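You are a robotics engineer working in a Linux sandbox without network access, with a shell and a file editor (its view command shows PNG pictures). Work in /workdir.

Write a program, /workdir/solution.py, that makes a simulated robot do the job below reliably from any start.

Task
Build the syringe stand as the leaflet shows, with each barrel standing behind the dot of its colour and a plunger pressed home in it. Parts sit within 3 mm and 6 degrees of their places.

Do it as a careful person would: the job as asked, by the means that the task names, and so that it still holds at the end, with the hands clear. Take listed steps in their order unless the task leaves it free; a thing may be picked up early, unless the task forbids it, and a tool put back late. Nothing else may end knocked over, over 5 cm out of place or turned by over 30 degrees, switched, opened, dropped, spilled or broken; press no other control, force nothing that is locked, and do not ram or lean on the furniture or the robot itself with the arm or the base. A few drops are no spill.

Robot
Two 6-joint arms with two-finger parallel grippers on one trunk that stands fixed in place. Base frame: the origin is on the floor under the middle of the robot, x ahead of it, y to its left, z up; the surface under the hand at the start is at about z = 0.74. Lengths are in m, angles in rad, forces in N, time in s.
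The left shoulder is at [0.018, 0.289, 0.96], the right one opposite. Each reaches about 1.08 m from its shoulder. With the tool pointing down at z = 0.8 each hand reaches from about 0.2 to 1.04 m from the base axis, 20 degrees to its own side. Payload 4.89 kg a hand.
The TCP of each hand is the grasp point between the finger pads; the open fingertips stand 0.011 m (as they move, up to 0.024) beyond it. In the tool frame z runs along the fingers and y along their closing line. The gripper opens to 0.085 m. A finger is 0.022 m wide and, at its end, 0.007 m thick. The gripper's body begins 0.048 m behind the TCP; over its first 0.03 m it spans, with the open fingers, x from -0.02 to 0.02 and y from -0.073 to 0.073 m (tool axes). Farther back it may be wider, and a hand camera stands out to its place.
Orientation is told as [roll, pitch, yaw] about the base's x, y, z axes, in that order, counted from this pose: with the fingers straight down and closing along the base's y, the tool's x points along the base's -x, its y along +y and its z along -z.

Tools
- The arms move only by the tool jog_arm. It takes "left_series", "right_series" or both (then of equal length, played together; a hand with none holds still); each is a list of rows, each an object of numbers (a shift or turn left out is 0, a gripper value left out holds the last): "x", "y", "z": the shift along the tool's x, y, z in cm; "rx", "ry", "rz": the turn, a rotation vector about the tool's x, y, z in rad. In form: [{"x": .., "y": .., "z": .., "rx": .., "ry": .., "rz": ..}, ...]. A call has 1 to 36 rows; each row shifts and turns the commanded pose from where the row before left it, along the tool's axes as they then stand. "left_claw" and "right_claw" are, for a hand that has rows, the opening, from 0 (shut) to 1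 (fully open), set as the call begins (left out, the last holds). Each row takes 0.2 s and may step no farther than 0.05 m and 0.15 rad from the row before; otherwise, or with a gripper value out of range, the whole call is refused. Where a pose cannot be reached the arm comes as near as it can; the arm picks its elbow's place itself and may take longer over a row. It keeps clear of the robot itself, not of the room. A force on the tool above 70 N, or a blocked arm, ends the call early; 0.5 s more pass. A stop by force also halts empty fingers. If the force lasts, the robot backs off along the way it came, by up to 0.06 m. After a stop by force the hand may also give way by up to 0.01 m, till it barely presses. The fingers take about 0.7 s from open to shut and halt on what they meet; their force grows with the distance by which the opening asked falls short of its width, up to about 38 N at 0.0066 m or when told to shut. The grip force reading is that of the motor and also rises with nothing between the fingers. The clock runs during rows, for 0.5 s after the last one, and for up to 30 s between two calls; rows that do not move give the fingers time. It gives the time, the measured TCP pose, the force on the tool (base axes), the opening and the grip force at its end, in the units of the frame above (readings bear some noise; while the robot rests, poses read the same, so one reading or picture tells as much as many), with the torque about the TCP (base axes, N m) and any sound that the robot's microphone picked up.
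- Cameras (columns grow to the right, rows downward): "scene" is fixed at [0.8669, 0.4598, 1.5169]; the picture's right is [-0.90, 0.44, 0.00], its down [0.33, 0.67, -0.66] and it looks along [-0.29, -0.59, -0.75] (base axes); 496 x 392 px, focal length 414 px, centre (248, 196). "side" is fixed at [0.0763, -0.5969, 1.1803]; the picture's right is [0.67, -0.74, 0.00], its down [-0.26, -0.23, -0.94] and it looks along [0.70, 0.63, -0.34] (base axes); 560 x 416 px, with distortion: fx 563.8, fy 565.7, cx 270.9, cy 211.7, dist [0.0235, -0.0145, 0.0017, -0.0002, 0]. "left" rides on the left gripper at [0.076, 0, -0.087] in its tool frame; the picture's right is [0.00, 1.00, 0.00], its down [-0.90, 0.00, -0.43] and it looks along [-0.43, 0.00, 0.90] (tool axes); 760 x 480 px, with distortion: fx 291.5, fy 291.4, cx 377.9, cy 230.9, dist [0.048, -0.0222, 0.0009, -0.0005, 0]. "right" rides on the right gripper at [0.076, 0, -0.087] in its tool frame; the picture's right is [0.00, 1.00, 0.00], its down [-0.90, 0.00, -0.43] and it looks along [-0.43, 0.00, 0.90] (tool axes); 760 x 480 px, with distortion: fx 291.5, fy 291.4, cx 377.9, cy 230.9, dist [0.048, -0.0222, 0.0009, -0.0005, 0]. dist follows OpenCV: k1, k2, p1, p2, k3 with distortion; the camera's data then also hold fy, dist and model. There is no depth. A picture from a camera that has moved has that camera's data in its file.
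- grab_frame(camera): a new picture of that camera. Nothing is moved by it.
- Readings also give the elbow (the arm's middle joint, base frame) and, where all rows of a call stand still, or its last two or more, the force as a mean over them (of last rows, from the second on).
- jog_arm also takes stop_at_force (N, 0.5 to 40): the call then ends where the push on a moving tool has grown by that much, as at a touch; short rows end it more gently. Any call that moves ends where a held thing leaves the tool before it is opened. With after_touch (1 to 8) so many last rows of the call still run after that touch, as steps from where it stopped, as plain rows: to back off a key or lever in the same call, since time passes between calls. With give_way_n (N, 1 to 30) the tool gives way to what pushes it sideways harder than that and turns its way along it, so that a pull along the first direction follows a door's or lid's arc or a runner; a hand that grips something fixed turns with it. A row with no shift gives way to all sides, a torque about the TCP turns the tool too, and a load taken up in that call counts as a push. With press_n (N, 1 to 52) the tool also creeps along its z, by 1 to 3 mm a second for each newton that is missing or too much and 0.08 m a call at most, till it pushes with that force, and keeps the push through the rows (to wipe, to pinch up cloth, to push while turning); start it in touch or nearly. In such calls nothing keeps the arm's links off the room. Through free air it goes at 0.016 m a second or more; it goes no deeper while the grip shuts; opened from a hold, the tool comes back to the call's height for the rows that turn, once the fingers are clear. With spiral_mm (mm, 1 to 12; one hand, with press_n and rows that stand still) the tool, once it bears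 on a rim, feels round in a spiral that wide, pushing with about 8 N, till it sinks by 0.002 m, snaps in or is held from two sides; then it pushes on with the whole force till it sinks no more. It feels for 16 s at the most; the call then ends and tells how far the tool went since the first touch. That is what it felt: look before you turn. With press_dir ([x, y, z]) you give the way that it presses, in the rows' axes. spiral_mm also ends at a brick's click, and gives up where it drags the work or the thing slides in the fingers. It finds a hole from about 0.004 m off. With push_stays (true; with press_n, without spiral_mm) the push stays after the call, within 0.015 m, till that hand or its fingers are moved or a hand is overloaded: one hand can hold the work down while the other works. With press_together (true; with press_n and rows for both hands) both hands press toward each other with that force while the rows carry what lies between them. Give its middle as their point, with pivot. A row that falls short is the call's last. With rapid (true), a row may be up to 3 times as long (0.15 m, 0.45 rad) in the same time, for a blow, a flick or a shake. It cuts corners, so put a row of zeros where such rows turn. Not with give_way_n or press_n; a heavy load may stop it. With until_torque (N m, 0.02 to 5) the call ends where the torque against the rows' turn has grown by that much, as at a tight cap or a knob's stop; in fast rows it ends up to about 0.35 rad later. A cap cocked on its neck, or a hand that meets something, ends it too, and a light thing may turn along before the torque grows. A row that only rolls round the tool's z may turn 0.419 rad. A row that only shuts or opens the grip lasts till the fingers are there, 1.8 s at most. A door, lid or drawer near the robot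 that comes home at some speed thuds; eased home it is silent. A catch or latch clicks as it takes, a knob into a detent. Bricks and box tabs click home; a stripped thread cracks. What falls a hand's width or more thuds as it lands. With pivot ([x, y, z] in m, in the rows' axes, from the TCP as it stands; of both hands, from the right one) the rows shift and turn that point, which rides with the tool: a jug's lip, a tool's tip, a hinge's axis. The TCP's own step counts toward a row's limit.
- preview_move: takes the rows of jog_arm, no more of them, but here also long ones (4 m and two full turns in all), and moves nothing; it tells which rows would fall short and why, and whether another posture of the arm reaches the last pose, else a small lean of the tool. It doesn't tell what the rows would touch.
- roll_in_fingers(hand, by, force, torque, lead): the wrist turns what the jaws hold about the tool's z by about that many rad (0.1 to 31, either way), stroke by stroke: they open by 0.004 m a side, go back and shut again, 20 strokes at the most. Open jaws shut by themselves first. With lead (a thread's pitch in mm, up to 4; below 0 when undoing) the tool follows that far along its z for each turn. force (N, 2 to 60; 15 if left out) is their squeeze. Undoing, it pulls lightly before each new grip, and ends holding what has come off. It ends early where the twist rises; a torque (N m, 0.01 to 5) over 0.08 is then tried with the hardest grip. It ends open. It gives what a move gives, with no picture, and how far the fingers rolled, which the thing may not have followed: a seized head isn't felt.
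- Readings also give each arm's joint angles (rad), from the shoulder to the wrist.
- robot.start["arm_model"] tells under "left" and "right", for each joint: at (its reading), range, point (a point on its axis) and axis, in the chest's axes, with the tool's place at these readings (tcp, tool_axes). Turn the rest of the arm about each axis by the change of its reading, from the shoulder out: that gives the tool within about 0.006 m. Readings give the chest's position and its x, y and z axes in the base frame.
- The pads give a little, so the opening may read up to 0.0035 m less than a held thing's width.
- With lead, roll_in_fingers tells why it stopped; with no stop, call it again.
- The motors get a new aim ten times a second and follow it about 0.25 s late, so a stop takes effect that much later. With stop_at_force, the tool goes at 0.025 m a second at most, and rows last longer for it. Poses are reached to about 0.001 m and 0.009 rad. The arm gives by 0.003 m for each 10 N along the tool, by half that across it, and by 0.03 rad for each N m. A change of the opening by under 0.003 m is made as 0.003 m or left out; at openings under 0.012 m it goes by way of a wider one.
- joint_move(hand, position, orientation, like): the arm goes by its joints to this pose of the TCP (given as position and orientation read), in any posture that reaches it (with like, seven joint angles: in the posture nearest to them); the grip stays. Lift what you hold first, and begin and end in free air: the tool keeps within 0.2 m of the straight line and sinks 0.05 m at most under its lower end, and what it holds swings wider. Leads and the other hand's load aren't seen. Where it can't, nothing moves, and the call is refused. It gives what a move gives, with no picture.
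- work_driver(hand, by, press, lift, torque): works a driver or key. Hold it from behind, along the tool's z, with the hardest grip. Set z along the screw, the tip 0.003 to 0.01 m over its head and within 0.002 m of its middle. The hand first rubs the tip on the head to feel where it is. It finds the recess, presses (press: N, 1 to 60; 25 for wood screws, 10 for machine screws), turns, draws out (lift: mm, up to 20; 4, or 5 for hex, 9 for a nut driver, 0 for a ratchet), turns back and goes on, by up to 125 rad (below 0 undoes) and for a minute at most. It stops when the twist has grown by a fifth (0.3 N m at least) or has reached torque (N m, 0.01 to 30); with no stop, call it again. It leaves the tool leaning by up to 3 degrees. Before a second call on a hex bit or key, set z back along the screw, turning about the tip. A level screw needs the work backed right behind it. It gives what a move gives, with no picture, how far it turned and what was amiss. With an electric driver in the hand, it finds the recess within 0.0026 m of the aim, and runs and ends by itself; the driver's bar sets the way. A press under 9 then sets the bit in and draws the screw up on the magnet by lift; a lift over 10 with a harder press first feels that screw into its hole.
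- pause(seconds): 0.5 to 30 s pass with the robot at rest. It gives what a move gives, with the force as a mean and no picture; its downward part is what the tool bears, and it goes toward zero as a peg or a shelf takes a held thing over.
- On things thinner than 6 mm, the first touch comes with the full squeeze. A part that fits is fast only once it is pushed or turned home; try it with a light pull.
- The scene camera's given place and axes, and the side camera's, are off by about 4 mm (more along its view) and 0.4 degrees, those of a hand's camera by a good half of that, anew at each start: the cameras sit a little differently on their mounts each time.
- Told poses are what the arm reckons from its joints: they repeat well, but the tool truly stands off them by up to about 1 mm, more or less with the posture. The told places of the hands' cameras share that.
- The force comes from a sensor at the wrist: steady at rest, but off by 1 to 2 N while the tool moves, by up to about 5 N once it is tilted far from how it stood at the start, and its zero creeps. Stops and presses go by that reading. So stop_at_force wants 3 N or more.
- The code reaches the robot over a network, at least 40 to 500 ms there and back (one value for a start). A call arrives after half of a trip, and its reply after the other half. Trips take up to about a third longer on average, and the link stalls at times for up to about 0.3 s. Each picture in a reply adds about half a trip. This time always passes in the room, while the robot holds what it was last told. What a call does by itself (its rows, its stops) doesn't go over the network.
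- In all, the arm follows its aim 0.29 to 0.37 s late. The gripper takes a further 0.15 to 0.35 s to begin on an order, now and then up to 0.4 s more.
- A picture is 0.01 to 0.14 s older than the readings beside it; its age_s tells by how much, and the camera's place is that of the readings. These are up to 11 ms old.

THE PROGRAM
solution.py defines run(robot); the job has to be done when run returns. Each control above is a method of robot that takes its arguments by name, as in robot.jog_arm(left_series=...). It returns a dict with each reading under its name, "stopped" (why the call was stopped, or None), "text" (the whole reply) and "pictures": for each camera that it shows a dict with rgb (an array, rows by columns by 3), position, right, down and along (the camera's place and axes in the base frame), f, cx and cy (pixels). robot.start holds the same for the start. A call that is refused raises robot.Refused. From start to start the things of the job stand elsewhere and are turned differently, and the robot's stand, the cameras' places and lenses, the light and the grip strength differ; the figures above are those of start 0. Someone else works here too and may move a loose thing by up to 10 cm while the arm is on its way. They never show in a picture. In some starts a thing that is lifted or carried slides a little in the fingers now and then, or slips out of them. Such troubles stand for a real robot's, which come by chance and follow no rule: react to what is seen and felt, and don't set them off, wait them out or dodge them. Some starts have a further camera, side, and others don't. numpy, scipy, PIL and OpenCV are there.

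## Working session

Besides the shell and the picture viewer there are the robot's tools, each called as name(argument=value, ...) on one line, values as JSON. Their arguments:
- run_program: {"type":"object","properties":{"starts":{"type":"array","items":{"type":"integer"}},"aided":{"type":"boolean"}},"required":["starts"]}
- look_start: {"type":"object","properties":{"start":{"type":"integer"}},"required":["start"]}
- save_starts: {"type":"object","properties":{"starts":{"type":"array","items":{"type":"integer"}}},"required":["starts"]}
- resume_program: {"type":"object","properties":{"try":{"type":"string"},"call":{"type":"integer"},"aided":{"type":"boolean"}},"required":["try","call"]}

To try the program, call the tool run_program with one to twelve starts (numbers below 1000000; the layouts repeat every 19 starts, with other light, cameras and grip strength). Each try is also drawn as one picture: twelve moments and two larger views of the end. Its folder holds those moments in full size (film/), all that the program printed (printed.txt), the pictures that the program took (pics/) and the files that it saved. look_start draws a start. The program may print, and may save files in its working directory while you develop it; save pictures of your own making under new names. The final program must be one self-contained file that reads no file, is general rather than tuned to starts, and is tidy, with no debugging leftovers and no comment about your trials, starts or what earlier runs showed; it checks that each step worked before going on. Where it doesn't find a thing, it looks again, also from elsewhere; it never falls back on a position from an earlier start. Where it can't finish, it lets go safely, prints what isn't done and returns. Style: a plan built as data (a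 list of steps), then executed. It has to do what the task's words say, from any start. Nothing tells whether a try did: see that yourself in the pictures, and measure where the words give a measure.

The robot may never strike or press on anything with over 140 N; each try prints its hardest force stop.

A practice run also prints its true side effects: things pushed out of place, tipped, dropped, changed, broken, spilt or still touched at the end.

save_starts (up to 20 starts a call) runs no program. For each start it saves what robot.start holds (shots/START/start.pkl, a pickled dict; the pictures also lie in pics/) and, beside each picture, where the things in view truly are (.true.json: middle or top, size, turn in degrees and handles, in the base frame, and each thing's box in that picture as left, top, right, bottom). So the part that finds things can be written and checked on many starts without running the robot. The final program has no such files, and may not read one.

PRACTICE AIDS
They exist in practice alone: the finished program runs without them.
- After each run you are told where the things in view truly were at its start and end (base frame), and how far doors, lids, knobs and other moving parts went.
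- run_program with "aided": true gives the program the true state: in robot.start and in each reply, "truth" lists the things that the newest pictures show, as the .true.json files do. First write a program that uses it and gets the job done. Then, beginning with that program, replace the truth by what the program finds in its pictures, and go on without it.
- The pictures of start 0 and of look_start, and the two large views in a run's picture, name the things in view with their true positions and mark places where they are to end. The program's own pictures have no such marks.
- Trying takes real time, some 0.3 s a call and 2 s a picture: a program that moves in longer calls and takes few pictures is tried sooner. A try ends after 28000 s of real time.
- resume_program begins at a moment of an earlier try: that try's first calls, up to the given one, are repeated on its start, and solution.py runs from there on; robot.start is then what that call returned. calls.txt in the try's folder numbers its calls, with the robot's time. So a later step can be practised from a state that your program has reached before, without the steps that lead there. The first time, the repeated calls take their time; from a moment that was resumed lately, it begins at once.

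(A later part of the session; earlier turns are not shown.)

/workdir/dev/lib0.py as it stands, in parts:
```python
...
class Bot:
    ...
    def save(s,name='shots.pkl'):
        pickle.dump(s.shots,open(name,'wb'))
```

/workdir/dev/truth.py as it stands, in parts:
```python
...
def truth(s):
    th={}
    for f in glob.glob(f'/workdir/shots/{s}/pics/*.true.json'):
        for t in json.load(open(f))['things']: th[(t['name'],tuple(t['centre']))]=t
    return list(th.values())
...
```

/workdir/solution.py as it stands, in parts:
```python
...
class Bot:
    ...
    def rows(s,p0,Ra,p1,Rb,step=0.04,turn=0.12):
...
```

resume_program(try="007_start0", call=168, aided=true)

```text
start 0: the program ran to its end; ended at 357 s after 72 calls; force stops 0; side effects: none; picture: runs/008_start0/film.png
truly, at the start (base frame, m): syringe stand base middle [0.749, -0.083, 0.758], turned -78.0 degrees; stand post middle [0.626, 0.181, 0.797], turned -63.0 degrees; stand post middle [0.697, -0.341, 0.797], turned -66.0 degrees; stand rail middle [0.583, -0.148, 0.757], turned -85.0 degrees; syringe barrel middle [0.756, -0.341, 0.805], turned 24.0 degrees; syringe barrel middle [0.707, 0.251, 0.805], turned -63.0 degrees; syringe barrel middle [0.781, -0.275, 0.805], turned -66.0 degrees; syringe barrel middle [0.685, 0.184, 0.805], turned 27.0 degrees; syringe plunger middle [0.802, -0.32, 0.794], turned -66.0 degrees; syringe plunger middle [0.73, 0.207, 0.794], turned -63.0 degrees; syringe plunger middle [0.736, -0.296, 0.794], turned -66.0 degrees; syringe plunger middle [0.663, 0.228, 0.794], turned -63.0 degrees; drying block middle [0.672, 0.205, 0.758], turned -63.0 degrees; rail rest middle [0.583, -0.148, 0.746], turned -85.0 degrees; drying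 block middle [0.744, -0.319, 0.758], turned -66.0 degrees
truly, at the end (base frame, m): syringe stand base middle [0.749, -0.083, 0.758], turned -78.0 degrees; stand post middle [0.736, 0.029, 0.797], turned -71.0 degrees; stand post middle [0.783, -0.19, 0.797], turned -64.0 degrees; stand rail middle [0.759, -0.08, 0.823], turned -78.0 degrees; syringe barrel middle [0.762, -0.335, 0.806], turned 26.0 degrees; syringe barrel middle [0.707, 0.251, 0.805], turned -63.0 degrees; syringe barrel middle [0.764, -0.103, 0.805], turned -85.0 degrees; syringe barrel middle [0.686, 0.184, 0.805], turned 27.0 degrees; syringe plunger middle [0.802, -0.32, 0.794], turned -66.0 degrees; syringe plunger middle [0.73, 0.207, 0.794], turned -63.0 degrees; syringe plunger middle [0.764, -0.103, 0.83], turned -109.0 degrees; syringe plunger middle [0.663, 0.228, 0.794], turned -63.0 degrees; drying block middle [0.672, 0.205, 0.758], turned -63.0 degrees; drying block middle [0.744, -0.319, 0.758], turned -66.0 degrees; rail rest middle [0.583, -0.148, 0.746], turned -85.0 degrees; syringe leaflet middle [0.991, -0.035, 0.873], turned -92.0 degrees
-63.0 0 [0.747, 0.862]
    syringe barrel [0.764, -0.103, 0.805] -85.0 0 [0.747, 0.862]
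    syringe barrel [0.685, 0.184, 0.805] 27.0 0 [0.747, 0.862]
    syringe plunger [0.802, -0.32, 0.794] -66.0 0 [0.744, 0.844]
    syringe plunger [0.73, 0.207, 0.794] -63.0 0 [0.744, 0.844]
    syringe plunger [0.764, -0.103, 0.83] -109.0 0 [0.78, 0.881]
    syringe plunger [0.663, 0.228, 0.794] -63.0 0 [0.744, 0.844]
    rail rest [0.583, -0.148, 0.746] -85.0 0 [0.74, 0.752]
 l t 326.1 [0.7074 0.2517 0.9405] e [0.4 0.7 0.5] [ 3  1 -3] F [-0.1, 1.2, -1.1] op 0.0424 0.1  []
 l t 328.0 [0.7074 0.2519 0.8805] e [0.4 0.9 0.5] [ 4  2 -3] F [0.3, 0.6, 0.1] op 0.0424 0.0  []
grip l t 330.6 [0.7073 0.252  0.8806] e [0.3 1.  0.6] [ 4  2 -3] F [0.1, 0.7, 0.3] op 0.034 37.1  []
 l t 333.5 [0.7073 0.252  0.8806] e [0.3 1.  0.6] [ 4  2 -3] F [0.2, 0.7, 0.2] op 0.0424 0.1  []
 l t 335.9 [0.7074 0.2505 0.9403] e [ 0.4 -0.5  0.3] [ 4  2 -3] F [0.5, 0.7, -0.6] op 0.0424 0.0  []
 l t 337.3 [0.6853 0.1837 0.9403] e [ 0.3 -0.3  0.3] [ 7  2 -3] F [0.4, 0.2, -0.8] op 0.0424 0.0  []
 l t 339.2 [0.6857 0.1837 0.8803] e [ 0.7 -0.3  0.3] [ 4  2 -3] F [0.7, 0.3, -1.0] op 0.0424 0.0  []
grip l t 341.6 [0.6856 0.1837 0.8803] e [ 0.6 -0.3  0.3] [ 4  2 -3] F [0.8, 0.5, -0.8] op 0.0208 38.2  []
 l t 344.6 [0.6856 0.1837 0.8803] e [ 0.6 -0.3  0.3] [ 4  2 -3] F [0.5, 0.5, -1.1] op 0.0424 0.0  []
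 l t 346.0 [0.6858 0.1838 0.9396] e [ 0.8 -0.2 -0.4] [ 4  2 -3] F [0.6, 0.3, -1.0] op 0.0424 0.0  []
 l t 347.5 [0.6636 0.2274 0.9229] e [ 0.6 -0.6 -0.1] [ 4  0 -3] F [0.5, 0.2, -1.0] op 0.0424 0.1  []
 l t 349.3 [0.6639 0.2276 0.8625] e [ 0.9 -0.4 -0.5] [ 1 -2 -3] F [0.8, 0.6, -0.9] op 0.0424 0.0  []
grip l t 351.9 [0.6639 0.2276 0.8625] e [ 0.9 -0.4 -0.5] [ 1 -2 -3] F [0.5, 0.6, -0.9] op 0.0189 37.6  []
 l t 355.0 [0.6638 0.2276 0.8625] e [ 0.8 -0.4 -0.5] [ 1 -2 -3] F [0.6, 0.7, -1.0] op 0.0424 0.2  []
 l t 356.5 [0.6632 0.2279 0.9225] e [ 0.2 -0.1 -0.5] [ 1 -3 -3] F [0.4, 0.7, -1.1] op 0.0424 0.1  []
    syringe barrel [0.762, -0.335, 0.806] 26.0 14 [0.745, 0.866]
    syringe barrel [0.707, 0.251, 0.805] -63.0 0 [0.747, 0.862]
    syringe barrel [0.764, -0.103, 0.805] -85.0 0 [0.747, 0.862]
    syringe barrel [0.686, 0.184, 0.805] 27.0 0 [0.747, 0.862]
    syringe plunger [0.802, -0.32, 0.794] -66.0 0 [0.744, 0.844]
    syringe plunger [0.73, 0.207, 0.794] -63.0 0 [0.744, 0.844]
    syringe plunger [0.764, -0.103, 0.83] -109.0 0 [0.78, 0.881]
    syringe plunger [0.663, 0.228, 0.794] -63.0 0 [0.744, 0.845]
```

```bash
cd /workdir; grep -v "barrel \[0.[67][086]" runs/008_start0/printed.txt | head -22 | cut -c1-600; python3 -c "
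import pickle, numpy as np, cv2
from PIL import Image
S=pickle.load(open('runs/007_start0/shots.pkl','rb'))
T=pickle.load(open('runs/008_start0/shots.pkl','rb'))
r=[cv2.resize(s['pic']['rgb'][y:y+300,310:450],None,fx=2.8,fy=2.8,interpolation=cv2.INTER_CUBIC) for s,y in ((S[2],100),(S[3],70),(S[9],100),(T[0],70),(T[2],100))]
Image.fromarray((255*(np.hstack(r)/255.)**.7).astype(np.uint8)).save('view/a.png')
"
```

```text
 r t 243.5 [ 0.7517 -0.1064  0.986 ] e [-0.2 -0.3  1. ] [ 1 -3 -1] F [0.9, -0.4, 0.2] op 0.0127 37.7  []
 r t 245.2 [ 0.7518 -0.1059  0.956 ] e [-0.1  0.2  1. ] [ 0 -2  0] F [0.4, 0.0, 0.6] op 0.0127 37.5  []
  probe 2.1:-0,-0,0.0 | 5.0:0,-0,-0.1 | 8.1:-0,-0,-0.3 | 11.2:-0,-0,-0.1 | 14.3:-0,-1,0.0 | 17.2:-0,0,0.1 | 19.9:-0,1,0.4 | 23.1:0,-0,0.6 | 26.1:-0,-0,0.2 | 29.1:-0,0,0.1 | 32.4:-0,-0,0.4 | 35.1:0,-0,-0.1 | 38.1:-0,0,-0.1 | 40.5:0,-1,0.5 | 43.7:-0,0,0.1 | 47.0:-0,-1,-0.2 | 50.1:0,-1,0.1 | 52.8:1,-1,0.4 | 55.8:0,-0,0.2 | 58.8:0,0,0.5 | 62.2:1,-0,0.2 | 64.7:0,-1,0.2
 r t 279.8 [ 0.7509 -0.1058  0.8916] e [-0.6  0.4  1.3] [2 2 0] F [0.6, -0.6, 0.5] op 0.0251 0.1  []
 r t 281.3 [ 0.7057 -0.116   0.9299] e [-0.8 -0.2  1. ] [3 2 0] F [-0.2, 0.4, 0.1] op 0.0251 0.1  []
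 r t 284.4 [ 0.5986 -0.2     1.0009] e [-1.4  0.   0.9] [ 7 -2  2] F [-0.3, -0.2, 0.0] op 0.0 28.7  []
    syringe plunger [0.802, -0.32, 0.794] -66.0 0 [0.744, 0.844]
    syringe plunger [0.73, 0.207, 0.794] -63.0 0 [0.744, 0.844]
    syringe plunger [0.764, -0.103, 0.832] -109.0 0 [0.781, 0.882]
    syringe plunger [0.663, 0.228, 0.794] -63.0 0 [0.744, 0.844]
 r t 289.0 [ 0.7623 -0.103   0.9654] e [-1.3  0.4  1.4] [ 3  5 -3] F [0.0, -1.1, 0.1] op 0.0 28.2  []
 r t 290.7 [ 0.7625 -0.1033  0.9354] e [-1.1  0.1  1.4] [ 4  3 -3] F [-0.1, -0.7, 0.3] op 0.0 28.2  []
 r t 294.1 [ 0.7628 -0.1033  0.905 ] e [-0.8  0.1 21. ] [ 4  3 -3] F [0.2, -0.8, 1.1] op 0.0 27.8 stopped in row 13 (right hand): the force on the tool changed by as much as was asked; the commanded pose now lies on the row's line, as far along as the tool got ["stopped in row 13 (right hand): the force on the tool changed by as much as was asked; the commanded pose now lies on the row's line, as far along as the tool got"]
 r t 295.4 [ 0.7626 -0.1031  0.9071] e [-0.2  0.2  0.1] [ 4  3 -3] F [-0.4, -1.1, -0.1] op 0.0 28.7  []
  probe 1.7:0,1,0.8 | 2.0:0,0,3.5 | 3.2:0,0,6.0 | 3.3:0,1,10.0 | 3.4:0,0,13.3 | 3.5:0,1,15.3 | 3.6:0,1,18.6 | 3.7:-0,0,22.2 | 3.8:-0,0,25.8 | 3.8:-0,0,29.5 | 3.8:0,-0,32.6 | 3.9:-0,-0,36.2 | 3.9:-0,0,39.4 | 4.0:-0,-0,43.1 | 4.0:0,-0,46.5
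 r t 318.5 [ 0.7625 -0.1034  0.9571] e [-0.3 -0.1  0.1] [ 4  1 -5] F [-0.5, -1.2, -0.2] op 0.0 29.0  []
 r t 322.5 [ 0.5006 -0.4003  0.9999] e [ 0.6 -0.3 -0.1] [ 2 -2  4] F [-0.3, -0.1, -0.1] op 0.0853 0.0  []
    stand post [0.736, 0.029, 0.797] -71.0 0 [0.766, 0.827]
    stand post [0.783, -0.19, 0.797] -64.0 0 [0.766, 0.827]
    stand rail [0.759, -0.08, 0.823] -78.0 0 [0.818, 0.828]
    syringe plunger [0.802, -0.32, 0.794] -66.0 0 [0.744, 0.844]
    syringe plunger [0.73, 0.207, 0.794] -63.0 0 [0.744, 0.844]
```

View /workdir/view/a.png

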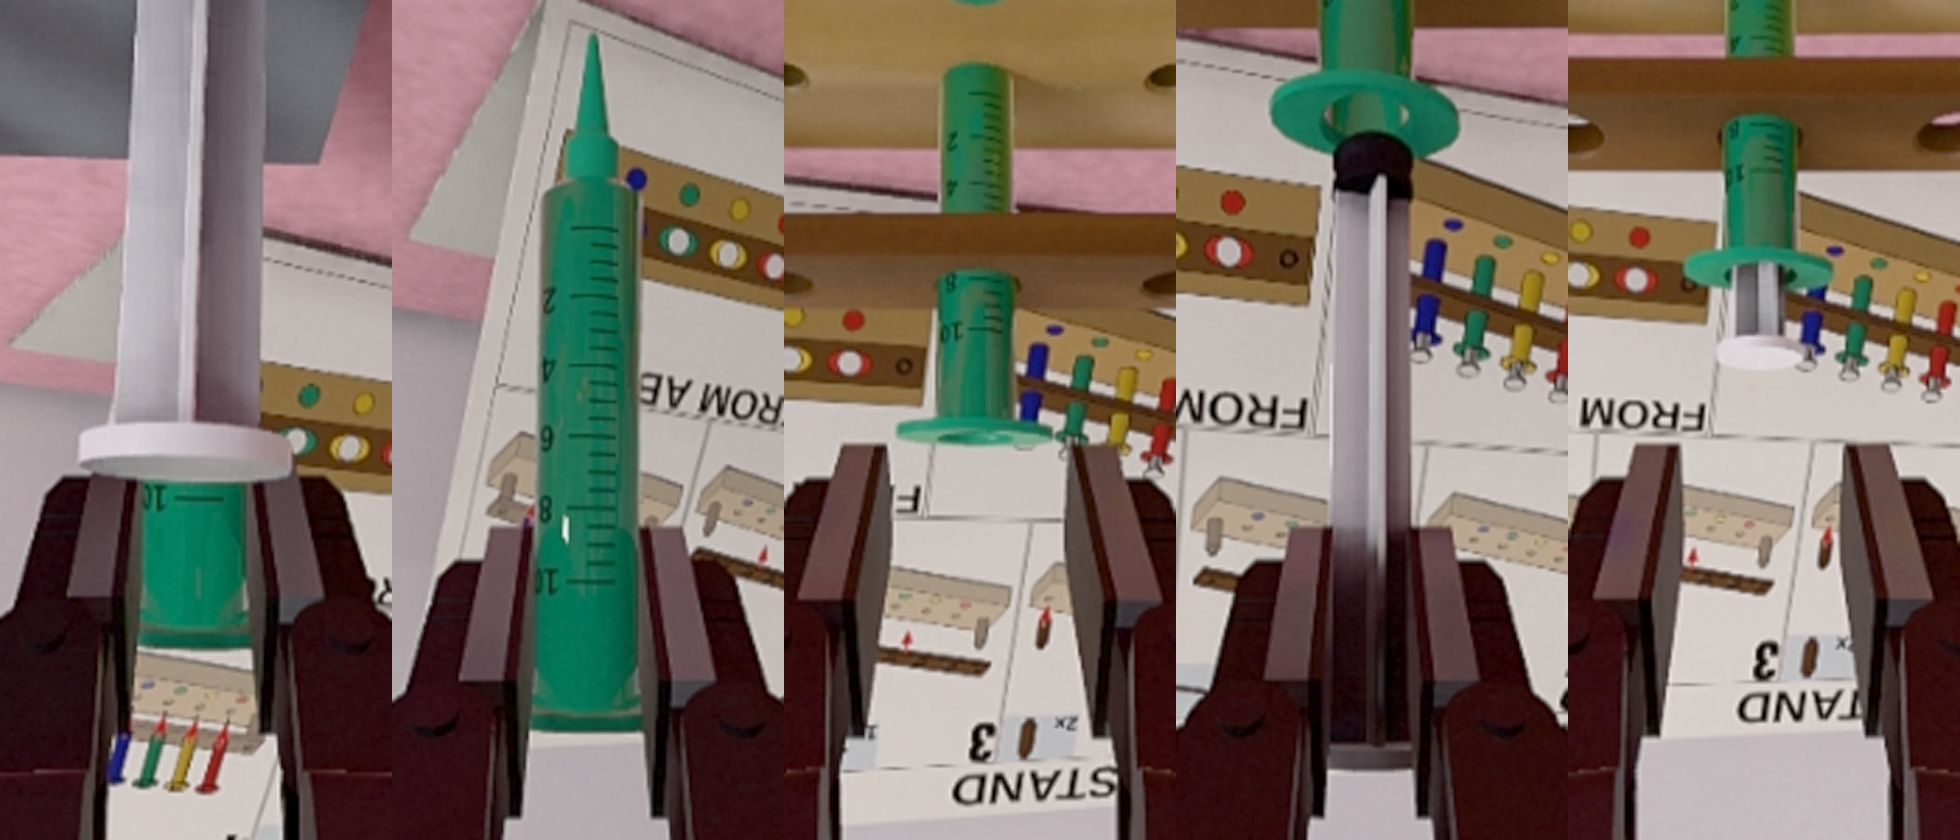

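```bash
cd /workdir
mkdir -p dev/src; cat > dev/src/10_geometry.py <<'EOF'
"""Builds the syringe stand: two posts, the rail, four barrels and four plungers.

The hand cameras find the things by colour and then fit models of their edges. Grips are chosen by a search over
tilts and directions of the hand that weighs the room round it and the reach of the arm.
Lengths are in m, angles in rad, forces in N; poses are 4 x 4 matrices.
"""
import itertools
from dataclasses import dataclass
from functools import lru_cache

import cv2
import numpy as np
from scipy.spatial.transform import Rotation

# ---------------------------------------------------------------------------------------------------- poses

UP = np.array([0.0, 0.0, 1.0])
FINGERS_DOWN = np.diag([-1.0, 1.0, -1.0])
DEG = np.pi / 180


def frame(position=(0, 0, 0), axes=np.eye(3)):
    pose = np.eye(4)
    pose[:3, :3], pose[:3, 3] = axes, position
    return pose


def level(x, y, z, yaw=0.0):
    c, s = np.cos(yaw), np.sin(yaw)
    return frame((x, y, z), [[c, -s, 0], [s, c, 0], [0, 0, 1]])


def nudge(change):
    """The pose for a shift (first three numbers) and a rotation vector (last three)."""
    return frame(change[:3], Rotation.from_rotvec(change[3:]).as_matrix())


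def inverse(pose):
    return frame(-pose[:3, :3].T @ pose[:3, 3], pose[:3, :3].T)


def carry(pose, points):
    return np.asarray(points) @ pose[:3, :3].T + pose[:3, 3]


def shifted(pose, by):
    return frame(pose[:3, 3] + by, pose[:3, :3])


def raised(pose, by):
    return shifted(pose, UP * by)


def backed(pose, by):
    return shifted(pose, -pose[:3, 2] * by)


def yaw_of(pose):
    return np.arctan2(pose[1, 0], pose[0, 0])


def lean_of(pose):
    return np.arccos(np.clip(pose[2, 2], -1, 1))


def wrap(angle, period=2 * np.pi):
    return (angle + period / 2) % period - period / 2


def apart(a, b):
    return np.linalg.norm(a[:3, 3] - b[:3, 3])


def turn_between(a, b):
    return np.arccos(np.clip((np.trace(a[:3, :3].T @ b[:3, :3]) - 1) / 2, -1, 1))


def tool_pose(position, angles):
    return frame(position, Rotation.from_euler("xyz", angles).as_matrix() @ FINGERS_DOWN)


def tool_angles(pose):
    return Rotation.from_matrix(pose[:3, :3] @ FINGERS_DOWN).as_euler("xyz")


def aimed(point, tilt, heading, ahead):
    """The tool leans by tilt toward the heading, and the point lies so far ahead of the TCP."""
    return backed(tool_pose(point, (0, -tilt, heading)), ahead)


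def between(a, b, step, turn):
    """Poses from a (left out) to b; the wrist never turns through its rear, where its joint ends."""
    start, end = tool_angles(a), tool_angles(b)
    count = max(1, int(np.ceil(max(apart(a, b) / step, np.abs(end - start).sum() / turn) - 1e-6)))
    return [tool_pose(a[:3, 3] + (b[:3, 3] - a[:3, 3]) * k, start + (end - start) * k)
            for k in np.arange(1, count + 1) / count]


def spaced(low, high, step):
    return np.linspace(low, high, max(2, int(np.ceil((high - low) / step)) + 1))


EOF
cat > dev/src/20_shapes.py <<'EOF'
# ---------------------------------------------------------------------------------------------------- the kit

TABLE = 0.74
CLEAR_HEIGHT = TABLE + 0.16         # above all parts, wherever they stand
SLAB = 0.036                        # height of the base and of the drying blocks
HOLE_ROW, DOT_ROW, DOT_RADIUS = 0.010, -0.0237, 0.008
POST_HOLES = (-0.112, 0.112)
BARREL_HOLES = (-0.069, -0.023, 0.023, 0.069)
COLOURS = ("red", "yellow", "green", "blue")
REST_HEIGHT = 0.012
LEAFLET_LEAN = 25 * DEG

# Height of each part's foot over the table once it is built in.
SEATED = {"post": 0.026, "rail": 0.078, "barrel": 0.007, "plunger": 0.040}
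# The places in a drying block: kind, x, y, height of the foot, turn.
BLOCK_SLOTS = (("post", 0.0, -0.052, 0.026, 0.0),
               ("barrel", 0.025, 0.002, 0.007, 90 * DEG), ("barrel", -0.025, 0.052, 0.007, 0.0),
               ("plunger", -0.025, 0.002, 0.004, 0.0), ("plunger", 0.025, 0.052, 0.004, 0.0))


@dataclass(frozen=True, eq=False)
class Solid:
    """A box, or a drum round its z axis that may be oval and may narrow toward its foot."""
    pose: np.ndarray
    half: np.ndarray
    round: bool = False
    taper: float = 1.0


def box(x, y, z):
    low, high = np.array([x, y, z], float).T
    return Solid(frame((low + high) / 2), (high - low) / 2)


def drum(low, high, radius, across=None, taper=1.0):
    return Solid(frame((0, 0, (low + high) / 2)), np.array([radius, across or radius, (high - low) / 2]), True, taper)


def leaflet_face(width=0.42, length=0.292):
    foot = nudge([0, 0, 0, -LEAFLET_LEAN, 0, 0])
    return Solid(foot @ frame((0, 0.001, length / 2)), np.array([width / 2, 0.001, length / 2]))


SOLIDS = {
    "base": [box((-0.13, 0.13), (-0.0425, 0.0425), (0, SLAB))],
    "block": [box((-0.0475, 0.0475), (-0.0725, 0.0725), (0, SLAB))],
    "rail": [box((-0.1275, 0.1275), (-0.017, 0.017), (0, 0.010))],
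    "rest": [box((x - 0.006, x + 0.006), (-0.03, 0.03), (0, REST_HEIGHT)) for x in (-0.092, 0.092)],
    "leaflet": [leaflet_face()],
    "post": [drum(0, 0.010, 0.0048), drum(0.010, 0.052, 0.009), drum(0.052, 0.0615, 0.0048)],
    "barrel": [drum(0, 0.020, 0.0028, taper=0.25), drum(0.020, 0.029, 0.0047), drum(0.029, 0.113, 0.0087),
               drum(0.113, 0.115, 0.017, 0.0105)],
    "plunger": [drum(0, 0.008, 0.0068), drum(0.008, 0.098, 0.0064), drum(0.098, 0.1005, 0.0095)],
}
LENGTH = {"post": 0.0615, "rail": 0.010, "barrel": 0.115, "plunger": 0.1005}
GRIP_WIDTH = {"post": 0.018, "rail": 0.034, "barrel": 0.0174, "plunger": 0.0127}
# Circles on top faces (holes, dots, the bore): x, y, z, radius.
RINGS = {
    "base": [(x, DOT_ROW, SLAB, DOT_RADIUS) for x in BARREL_HOLES],
    "rail": [(x, 0, 0.010, 0.0098) for x in BARREL_HOLES] + [(x, 0, 0.010, 0.0063) for x in POST_HOLES],
    "barrel": [(0, 0, 0.115, 0.0078)],
}


@dataclass(eq=False)
class Thing:
    """Its place is counted from its holder (a block, the base, a barrel, a hand), or else from the robot."""
    kind: str
    place: np.ndarray
    holder: object = None
    colour: str = ""

    @property
    def pose(self):
        return self.holder.pose @ self.place if self.holder else self.place

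    @property
    def name(self):
        return f"{self.colour} {self.kind}".strip()

    def put(self, pose, holder):
        self.holder, self.place = holder, inverse(holder.pose) @ pose if holder else pose

    def rides_on(self, other):
        return self is other or self.holder is other or (isinstance(self.holder, Thing) and self.holder.rides_on(other))


@lru_cache(None)
def skin(kind):
    """Points on the surface of a thing, for telling how near the hand comes."""
    points = []
    for solid in SOLIDS[kind]:
        a, b, c = solid.half
        if solid.round:
            turns = np.linspace(0, 2 * np.pi, 20 if c < 0.002 else 10, endpoint=False)
            grid = [(a * np.cos(t), b * np.sin(t), z) for t in turns for z in spaced(-c, c, 0.008)] + [(0, 0, c)]
        else:
            step = {"leaflet": 0.015, "rail": 0.005}.get(kind, 0.008)
            grid = itertools.product(spaced(-a, a, step), spaced(-b, b, step),
                                     spaced(-c, c, step) if kind == "leaflet" else [c])
        points.append(carry(solid.pose, list(grid)))
    return np.vstack(points)


# ---------------------------------------------------------------------------------------------------- the hand's shape

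FULL_OPENING = 0.0853
FINGERTIP = 0.024                   # beyond the TCP, with the jaws nearly shut


def link(start, end, half_width, half_thickness):
    """A bar between two points (y, z) of the tool's middle plane."""
    (y0, z0), (y1, z1) = start, end
    pose = nudge([0, (y0 + y1) / 2, (z0 + z1) / 2, np.arctan2(y0 - y1, z1 - z0), 0, 0])
    return Solid(pose, np.array([half_width, half_thickness, np.hypot(y1 - y0, z1 - z0) / 2 + half_thickness * 0.8]))


@lru_cache(64)
def hand_solids(opening):
    """The half of the gripper on the side of +y, in the tool frame; the other half mirrors it."""
    pad = opening / 2
    swing = pad - 0.0057
    joint = (0.0132 + swing, -0.0775 + np.sqrt(0.0575 ** 2 - swing ** 2))
    z = joint[1] + 0.0335
    crank = 0.67 - 0.8 * opening / FULL_OPENING
    return [box((-0.011, 0.011), (pad, pad + 0.008), (z - 0.0265, z + 0.011)),
            box((-0.0075, 0.0075), (pad + 0.006, pad + 0.0135), (z - 0.03, z + 0.005)),
            box((-0.0135, 0.0135), (pad + 0.002, pad + 0.030), (z - 0.046, z - 0.030)),
            link((0.0132, -0.0775), joint, 0.0185, 0.006),
            link((0.0306 + 0.0318 * np.cos(crank), -0.0835 + 0.0318 * np.sin(crank)), (pad + 0.0255, z - 0.039),
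                 0.0145, 0.0065),
            box((-0.015, 0.015), (0, 0.024), (-0.075, -0.048)),
            box((-0.015, 0.015), (0, 0.056), (-0.098, -0.062)),
            box((-0.038, 0.038), (0, 0.038), (-0.30, -0.095)),
            box((-0.056, -0.03), (0, 0.014), (-0.12, -0.08)),
            Solid(nudge([0.082, 0, -0.0995, 0, -25.5 * DEG, 0]), np.array([0.0135, 0.0135, 0.0125])),
            box((0.035, 0.07), (0, 0.006), (-0.13, -0.105))]


def box_gap(points, solids):
    """The least distance from the points to the boxes round the solids; below zero inside."""
    if not len(points):
        return np.inf
    poses, halves = np.array([s.pose for s in solids]), np.array([s.half for s in solids])
    beyond = np.abs((points[None] - poses[:, None, :3, 3]) @ poses[:, :3, :3]) - halves[:, None]
    return (np.linalg.norm(np.maximum(beyond, 0), axis=2) + np.minimum(beyond.max(axis=2), 0)).min()


def lowest(pose, solids):
    return min((pose @ s.pose)[2, 3] - np.abs((pose @ s.pose)[2, :3]) @ s.half for s in solids)


def rod_gap(points, start, end):
    along = np.clip((points - start) @ (end - start) / ((end - start) @ (end - start)), 0, 1)
    return np.linalg.norm(points - start - along[:, None] * (end - start), axis=1).min()


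class Arm:
    """The build of one arm: how far it reaches and where its wrist and forearm then lie."""

    def __init__(self, model, chest):
        point, axis = np.array(model["point"]) + chest, np.array(model["axis"])
        across = axis[1] * np.sign(axis[1] @ np.cross(UP, point[5] - point[0]))
        in_plane = point - np.outer(point @ across, across)
        self.shoulder = point[0]
        self.upper, self.fore = np.linalg.norm(in_plane[3] - in_plane[1]), np.linalg.norm(in_plane[4] - in_plane[3])
        self.aside = (point[5] - point[0]) @ across
        self.wrist = np.linalg.norm(in_plane[5] - in_plane[4])
        self.tool = np.linalg.norm(np.array(model["tcp"]) + chest - point[5] - axis[5] * (
            (point[6] - point[5]) @ axis[5]))

    def posture(self, pose):
        """The reach to spare at this tool pose (below zero: out of reach), and the links as (start, end, radius)."""
        centre = pose[:3, 3] - self.tool * pose[:3, 2]
        out = centre - self.shoulder
        distance = np.hypot(out[0], out[1])
        if distance < 0.24:
            return -1.0, []
        heading = np.arctan2(out[1], out[0]) - np.arcsin(self.aside / distance)
        across = np.array([-np.sin(heading), np.cos(heading), 0])
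        forward = np.cross(pose[:3, 2], across)
        twist = wrap(tool_angles(pose)[2] - heading)
        if np.linalg.norm(forward) < 0.45 or abs(twist) > 160 * DEG:
            return -1.0, []
        forward /= np.linalg.norm(forward)
        bend = centre - self.wrist * forward
        end = bend - self.aside * across
        span = np.linalg.norm(end - self.shoulder)
        spare = min(self.upper + self.fore - span, span - 0.25)
        if spare < 0:
            return spare, []
        line = (end - self.shoulder) / span
        foot = (self.upper ** 2 - self.fore ** 2 + span ** 2) / (2 * span)
        elbow = self.shoulder + foot * line + np.sqrt(max(self.upper ** 2 - foot ** 2, 0)) * np.cross(line, across)
        return spare, [(centre + 0.02 * forward, bend - 0.02 * forward, 0.045),
                       (bend, end - 0.15 * self.aside * across, 0.045), (end, elbow, 0.045)]


EOF
cat > dev/src/30_planning.py <<'EOF'
# ---------------------------------------------------------------------------------------------------- room and reach

MIN_REACH, MIN_GAP = 0.012, 0.002
APPROACH = 0.045                    # the last stretch to a part, along the fingers
HOVER = 0.008                       # of a part's foot over the hole that it goes into
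# How far a part is lifted to be free of a block; how high over its seat its foot meets the first hole.
DRAW_OUT = {"post": 0.018, "rail": 0.02, "barrel": 0.037, "plunger": 0.04}
ENTRY = {"post": 0.010, "rail": 0.0095, "barrel": 0.081, "plunger": 0.082}
JAW_PLAY = {"post": 0.014, "rail": 0.016, "barrel": 0.011, "plunger": 0.013}


class Room:
    """Tells how much room a hand has among some things."""

    def __init__(self, things, rods=()):
        self.points = np.vstack([carry(t.pose, skin(t.kind)) for t in things] + [np.zeros((0, 3))])
        self.rods = rods

    def gap(self, pose, opening, load=()):
        solids = hand_solids(round(opening, 3))
        local = (self.points - pose[:3, 3]) @ pose[:3, :3]
        near = local[(np.abs(local) < (0.17, 0.12, 0.3)).all(axis=1) & (local[:, 2] < 0.17)]
        gap = box_gap(near, load) if load else np.inf
        near = near[(near[:, 2] < 0.06) & (near[:, 0] < 0.13)]
        near[:, 1] = np.abs(near[:, 1])
        return min(gap, box_gap(near, solids), lowest(pose, solids + list(load)) - TABLE)

    def arm_gap(self, pose, links):
        """The room of wrist and forearm, less the margin that they need beyond the hand's."""
        gap = min(min(start[2], end[2]) - radius - TABLE for start, end, radius in links)
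        for start, end, radius in links if len(self.points) else ():
            gap = min(gap, rod_gap(self.points, start, end) - radius)
        own = np.vstack([np.linspace(start, end, 6) for start, end, _ in links + [(pose[:3, 3], links[0][0], 0)]])
        for start, end, radius in self.rods:
            gap = min(gap, rod_gap(own, start, end) - radius - 0.07)
        return gap - 0.012

    def margins(self, arm, stations, load=()):
        """The least room and the least reach to spare over stations (pose, opening)."""
        postures = [arm.posture(pose) for pose, _ in stations]
        reach = min(spare for spare, _ in postures)
        if reach < 0:
            return -1.0, reach
        low = int(np.argmin([pose[2, 3] for pose, _ in stations]))
        gap = min(self.arm_gap(stations[k][0], postures[k][1]) for k in {0, low, len(stations) - 1})
        for pose, opening in stations:
            if gap < 0:
                break
            gap = min(gap, self.gap(pose, opening, load))
        return gap, reach


def risk(gap, reach):
    if gap < MIN_GAP or reach < MIN_REACH:
        return np.inf
    return 4 * np.exp(-(gap - MIN_GAP) / 0.003) + 2 * np.exp(-(reach - MIN_REACH) / 0.015)


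def placed_solids(kind, pose):
    return [Solid(pose @ s.pose, s.half, s.round, s.taper) for s in SOLIDS[kind]]


# ---------------------------------------------------------------------------------------------------- grips

def upright_grips(kind):
    """Grips as (cost, tool pose in the part's frame at heading zero). Barrels and plungers are taken by their shafts,
    with the hand leaning so that the fingers pass under the flange or thumb disc."""
    if kind == "post":
        return [(abs(tilt - 30) / 40, aimed((0, 0, 0.035), tilt * DEG, 0, 0.010)) for tilt in (10, 20, 30, 40)]
    if kind == "rail":
        return [(abs(tilt) / 40 + abs(x) / 0.06, aimed((x, 0, 0.005), tilt * DEG, 0, 0.015 + 0.003 * abs(tilt) / 45))
                for tilt in (0, -15, 15, -30, 30, -40) for x in (0, -0.023, 0.023, -0.046, 0.046)]
    overhang = {"barrel": 0.0093, "plunger": 0.0071}[kind] + 0.003
    grips = []
    for tilt in np.array([35, 40, 45, 50, 55]) * DEG:
        under = 0.0025 + (0.011 / np.cos(tilt) + overhang) / np.tan(tilt)
        grips.append((abs(tilt - 45 * DEG) / 0.7, aimed((0, 0, LENGTH[kind] - under), tilt, 0, 0.012)))
    return grips


def release_height(kind, grip):
    """How far over its seat a part is let go, so that the fingers stay off the rail or the flange below."""
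    floor = {"barrel": ENTRY["barrel"], "plunger": ENTRY["plunger"]}.get(kind)
    if floor is None:
        return 0.0
    return max(0.0, floor + 0.004 - lowest(grip, hand_solids(round(GRIP_WIDTH[kind], 3))[:1]))


def pick_stations(kind, tool):
    wide, shut = GRIP_WIDTH[kind] + JAW_PLAY[kind], GRIP_WIDTH[kind]
    return ([(tool, wide), (tool, shut)] + [(backed(tool, APPROACH * k / 4), wide) for k in (1, 2, 3, 4)]
            + [(raised(tool, 0.015), shut), (raised(tool, 0.03), shut), (raised(backed(tool, APPROACH), 0.025), wide),
               (raised(tool, max(0.06, CLEAR_HEIGHT - TABLE - 0.1)), shut)])


def place_stations(kind, seat, grip):
    wide, shut = GRIP_WIDTH[kind] + JAW_PLAY[kind] * 0.7, GRIP_WIDTH[kind]
    tool = raised(seat @ grip, release_height(kind, grip))
    return ([(tool, wide), (tool, shut), (raised(tool, 0.015), shut)]
            + [(backed(tool, APPROACH * k / 3), wide) for k in (1, 2, 3)]
            + [(raised(seat @ grip, ENTRY[kind] + HOVER + 0.012), shut)])


def seat_turns(kind):
    """The turns about its axis at which a part sits as the leaflet shows."""
    return (0.0, np.pi) if kind in ("rail", "barrel") else np.arange(0, 360, 15) * DEG


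def placing_risk(arm, room, kind, seat, grip):
    """The best (cost, turn of the seat) for building in a part that is held so."""
    options = [(np.inf, 0.0)]
    for turn in seat_turns(kind):
        turned = seat @ level(0, 0, 0, turn)
        askew = heading_cost(arm, turned @ grip, kind)
        if askew < np.inf:
            options.append((askew + risk(*room.margins(arm, place_stations(kind, turned, grip))), turn))
    return min(options)


def heading_cost(arm, tool, kind):
    out = tool[:3, 3] - arm.shoulder
    twist = abs(wrap(tool_angles(tool)[2] - np.arctan2(out[1], out[0]) / 2))
    return np.inf if twist > (150 if kind == "rail" else 95) * DEG else 0.3 * twist ** 2


def choose_grip(hands, rooms, part, seat):
    """The best (cost, hand, grip) for taking the part and building it in."""
    kind, best = part.kind, (np.inf, None, None)
    turns = (0.0, np.pi) if kind == "rail" else np.arange(0, 360, 15 if kind != "barrel" else 7.5) * DEG
    for hand, (cost, plain) in itertools.product(hands, sorted(upright_grips(kind), key=lambda g: g[0])):
        room, placing = rooms[hand.side], None
        cost += 2 * abs(part.pose[1, 3] - hand.arm.shoulder[1]) * (kind != "rail")
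        for turn in turns:
            grip = level(0, 0, 0, turn) @ plain
            total = cost + heading_cost(hand.arm, part.pose @ grip, kind)
            if total < best[0]:
                total += risk(*room.margins(hand.arm, pick_stations(kind, part.pose @ grip)))
            if total < best[0]:
                if placing is None or kind in ("rail", "barrel"):
                    placing = placing_risk(hand.arm, room, kind, seat, grip)[0]
                if total + placing < best[0]:
                    best = (total + placing, hand, grip)
    return best


EOF
cat > dev/load.py <<'EOF'
import glob,sys,types
def source(upto='99'):
    return ''.join(open(f).read() for f in sorted(glob.glob('/workdir/dev/src/*.py')) if f.split('/')[-1][:2]<=upto)
def load(upto='99'):
    m=types.ModuleType('sol'); sys.modules['sol']=m
    open('/tmp/sol_src.py','w').write(source(upto))
    exec(compile(source(upto),'/tmp/sol_src.py','exec'),m.__dict__); return m
EOF
cat > dev/t_plan.py <<'EOF'
import sys,time; sys.path.insert(0,'/workdir/dev')
from load import load; from truth import *
S=load('30'); globals().update({k:v for k,v in S.__dict__.items() if not k.startswith('__')})
class H: pass
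def world(s):
    T=truth(s); th=[]
    g=lambda n:[t for t in T if t['name']==n]
    b=g('syringe stand base')[0]; base=Thing('base',level(*b['centre'][:2],TABLE,b['yaw']*DEG))
    b=g('stand rail')[0]; rail=Thing('rail',level(*b['centre'][:2],TABLE+.012,b['yaw']*DEG)); th=[base,rail,Thing('rest',raised(rail.pose,-.012))]
    for p in g('stand post'):
        yaw=p['yaw']*DEG; blk=Thing('block',level(*p['centre'][:2],TABLE,yaw)@frame((0,.052,0))); th.append(blk)
        cols=iter(('blue','yellow') if p['centre'][1]>0 else ('red','green'))
        for k,x,y,z,t in BLOCK_SLOTS: th.append(Thing(k,level(x,y,z,t),blk,next(cols) if k=='barrel' else ''))
    for b in g('syringe leaflet'): th.append(Thing('leaflet',level(*b['centre'][:2],TABLE,b['yaw']*DEG)@frame((0,-.0965,0))))
    return th
if __name__=='__main__':
  for s in map(int,sys.argv[1:]):
    st=start(s); th=world(s); base=th[0]; hands=[]
    for side in('left','right'):
        h=H(); h.side=side; h.arm=Arm(st['arm_model'][side],np.array(st['chest position'])); hands.append(h)
    if s==0: print(vars(hands[0].arm),vars(hands[1].arm))
    of=lambda k:[t for t in th if t.kind==k]
    steps=[]
    for p in of('post'): steps.append((p,min((level(u,HOLE_ROW,SEATED['post']) for u in POST_HOLES),key=lambda L:apart(base.pose@L,p.pose))))
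    steps.append((th[1],level(0,HOLE_ROW,SEATED['rail'])))
    B=of('barrel')
    for p in B[0::2]+B[1::2]: steps.append((p,level(BARREL_HOLES[COLOURS.index(p.colour)],HOLE_ROW,SEATED['barrel'])))
    P=sorted(of('plunger'),key=lambda t:(t.holder.pose[1,3],t.place[1,3])); U=sorted(BARREL_HOLES,key=lambda u:carry(base.pose,(u,0,0))[1])
    for p,u in zip(P,[U[1],U[0],U[2],U[3]]): steps.append((p,level(u,HOLE_ROW,SEATED['plunger'])))
    out=[];t0=time.time()
    for p,L in steps:
        room=Room([t for t in th if t is not p]); seat=base.pose@L
        c,h,g=choose_grip(hands,dict(left=room,right=room),p,seat)
        if h is None: out.append(p.name+' NONE')
        else:
            _,turn=placing_risk(h.arm,room,p.kind,seat,g); s2=seat@level(0,0,0,turn)
            m1=room.margins(h.arm,pick_stations(p.kind,p.pose@g)); m2=room.margins(h.arm,place_stations(p.kind,s2,g))
            a=tool_angles(p.pose@g)/DEG
            out.append('%s%s:%s %.1f t%.0f %.0f>%.0f g%.0f/%.0f r%.0f/%.0f'%(p.colour[:1],p.kind[:2],h.side[0],c,-a[1],a[2],tool_angles(s2@g)[2]/DEG,m1[0]*1e3,m2[0]*1e3,m1[1]*1e3,m2[1]*1e3))
        p.holder,p.place=base,L
    print(s,'%.0fs'%(time.time()-t0),' | '.join(out))
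EOF
python3 dev/t_plan.py 0 6 9 12 13 17
```

```text
{'shoulder': array([0.06, 0.42, 0.96]), 'upper': np.float64(0.42497805889731316), 'fore': np.float64(0.39196719173274036), 'aside': np.float64(-0.13396399999999997), 'wrist': np.float64(2.759457048949304e-05), 'tool': np.float64(0.2420411967153314)} {'shoulder': array([ 0.06, -0.42,  0.96]), 'upper': np.float64(0.4250498540944813), 'fore': np.float64(0.3919862336028755), 'aside': np.float64(0.13396345999999998), 'wrist': np.float64(6.86304823045795e-05), 'tool': np.float64(0.24206002287417716)}
0 11s po:l 1.8 t10 -3>-33 g9/9 r240/83 | po:r 1.5 t10 24>-3 g9/9 r213/103 | ra:r 2.2 t-0 95>102 g9/75 r230/34 | bba:l 3.0 t45 64>-40 g17/4 r137/81 | rba:r 2.7 t45 69>-33 g17/4 r183/79 | yba:l 4.4 t35 -63>-78 g7/4 r235/65 | gba:r 4.7 t35 24>12 g5/3 r223/178 | pl:r 2.1 t45 9>12 g24/4 r212/210 | pl:r 2.1 t45 9>12 g24/4 r256/220 | pl:l 2.4 t45 -3>-3 g24/4 r166/112 | pl:l 2.4 t45 -3>-3 g24/4 r238/148
6 14s po:l 1.7 t10 -13>-15 g9/9 r271/153 | po:r 1.4 t20 4>-0 g8/9 r189/259 | ra:r 1.5 t-0 96>90 g9/75 r242/118 | bba:l 2.7 t45 32>-45 g17/4 r252/256 | rba:r 2.7 t45 56>-53 g17/4 r234/168 | yba:l 3.7 t50 -103>-90 g13/4 r137/138 | gba:r 4.7 t35 19>-0 g5/3 r217/222 | pl:r 2.1 t45 4>-0 g24/4 r116/255 | pl:r 2.1 t45 4>-0 g24/4 r175/227 | pl:l 2.4 t45 -13>-0 g24/4 r160/179 | pl:l 2.5 t45 -13>-0 g24/4 r223/212
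9 10s po:l 2.4 t40 -18>-17 g7/7 r254/68 | po:r 1.5 t20 19>-2 g8/9 r226/60 | rail NONE | bba:l 3.5 t50 50>-55 g15/4 r71/50 | rba:r 3.3 t45 94>-32 g16/4 r63/62 | yba:r 8.5 t55 12>-2 g2/4 r21/134 | gba:r 4.8 t40 34>-2 g5/3 r210/65 | pl:r 2.1 t45 4>-2 g24/4 r236/99 | pl:r 2.1 t45 4>-2 g24/4 r227/119 | pl:l 2.7 t55 -3>-32 g29/4 r262/66 | pl:l 2.7 t45 -3>-17 g24/4 r160/48
12 6s po:l 1.9 t30 -7>-24 g8/7 r171/42 | po:r 2.3 t40 -2>21 g7/7 r202/46 | rail NONE | bba:l 3.6 t55 46>-32 g13/4 r84/31 | red barrel NONE | yba:l 6.1 t50 -7>6 g3/3 r140/33 | gba:r 6.4 t50 -2>6 g3/3 r125/29 | pl:r 2.7 t55 13>21 g29/4 r199/54 | pl:r 2.5 t55 -2>21 g27/4 r156/69 | pl:l 2.4 t55 -7>-24 g29/4 r208/76 | pl:l 2.4 t45 -7>-9 g24/4 r122/59
13 7s po:l 1.6 t30 -29>26 g8/8 r185/68 | post NONE | ra:l 4.8 t30 -98>-64 g6/25 r116/19 | bba:l 2.7 t55 8>-26 g13/4 r228/51 | rba:r 4.6 t55 81>18 g13/4 r43/24 | yba:l 6.4 t45 -29>26 g4/3 r129/19 | gba:r 6.8 t50 -1>26 g3/3 r95/25 | pl:r 3.1 t55 14>26 g29/4 r173/37 | pl:r 3.0 t55 14>26 g27/4 r142/39 | pl:l 2.2 t50 1>-34 g27/4 r209/94 | pl:l 2.3 t50 1>-34 g25/4 r175/125
17 12s po:l 2.0 t20 -5>-22 g8/9 r186/62 | po:r 1.4 t10 -14>8 g9/9 r244/202 | ra:r 1.1 t-0 79>68 g9/75 r239/74 | bba:r 3.1 t45 40>68 g13/5 r125/151 | rba:r 2.4 t55 -14>68 g13/5 r156/246 | yba:l 4.5 t55 -35>-97 g7/4 r240/37 | gba:r 4.7 t35 -14>-22 g5/3 r237/147 | pl:r 2.1 t50 1>38 g27/4 r174/249 | pl:r 2.0 t45 1>-7 g24/4 r226/258 | pl:l 2.4 t45 -5>-22 g24/4 r249/116 | pl:l 2.4 t45 -5>-22 g24/4 r217/130
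```

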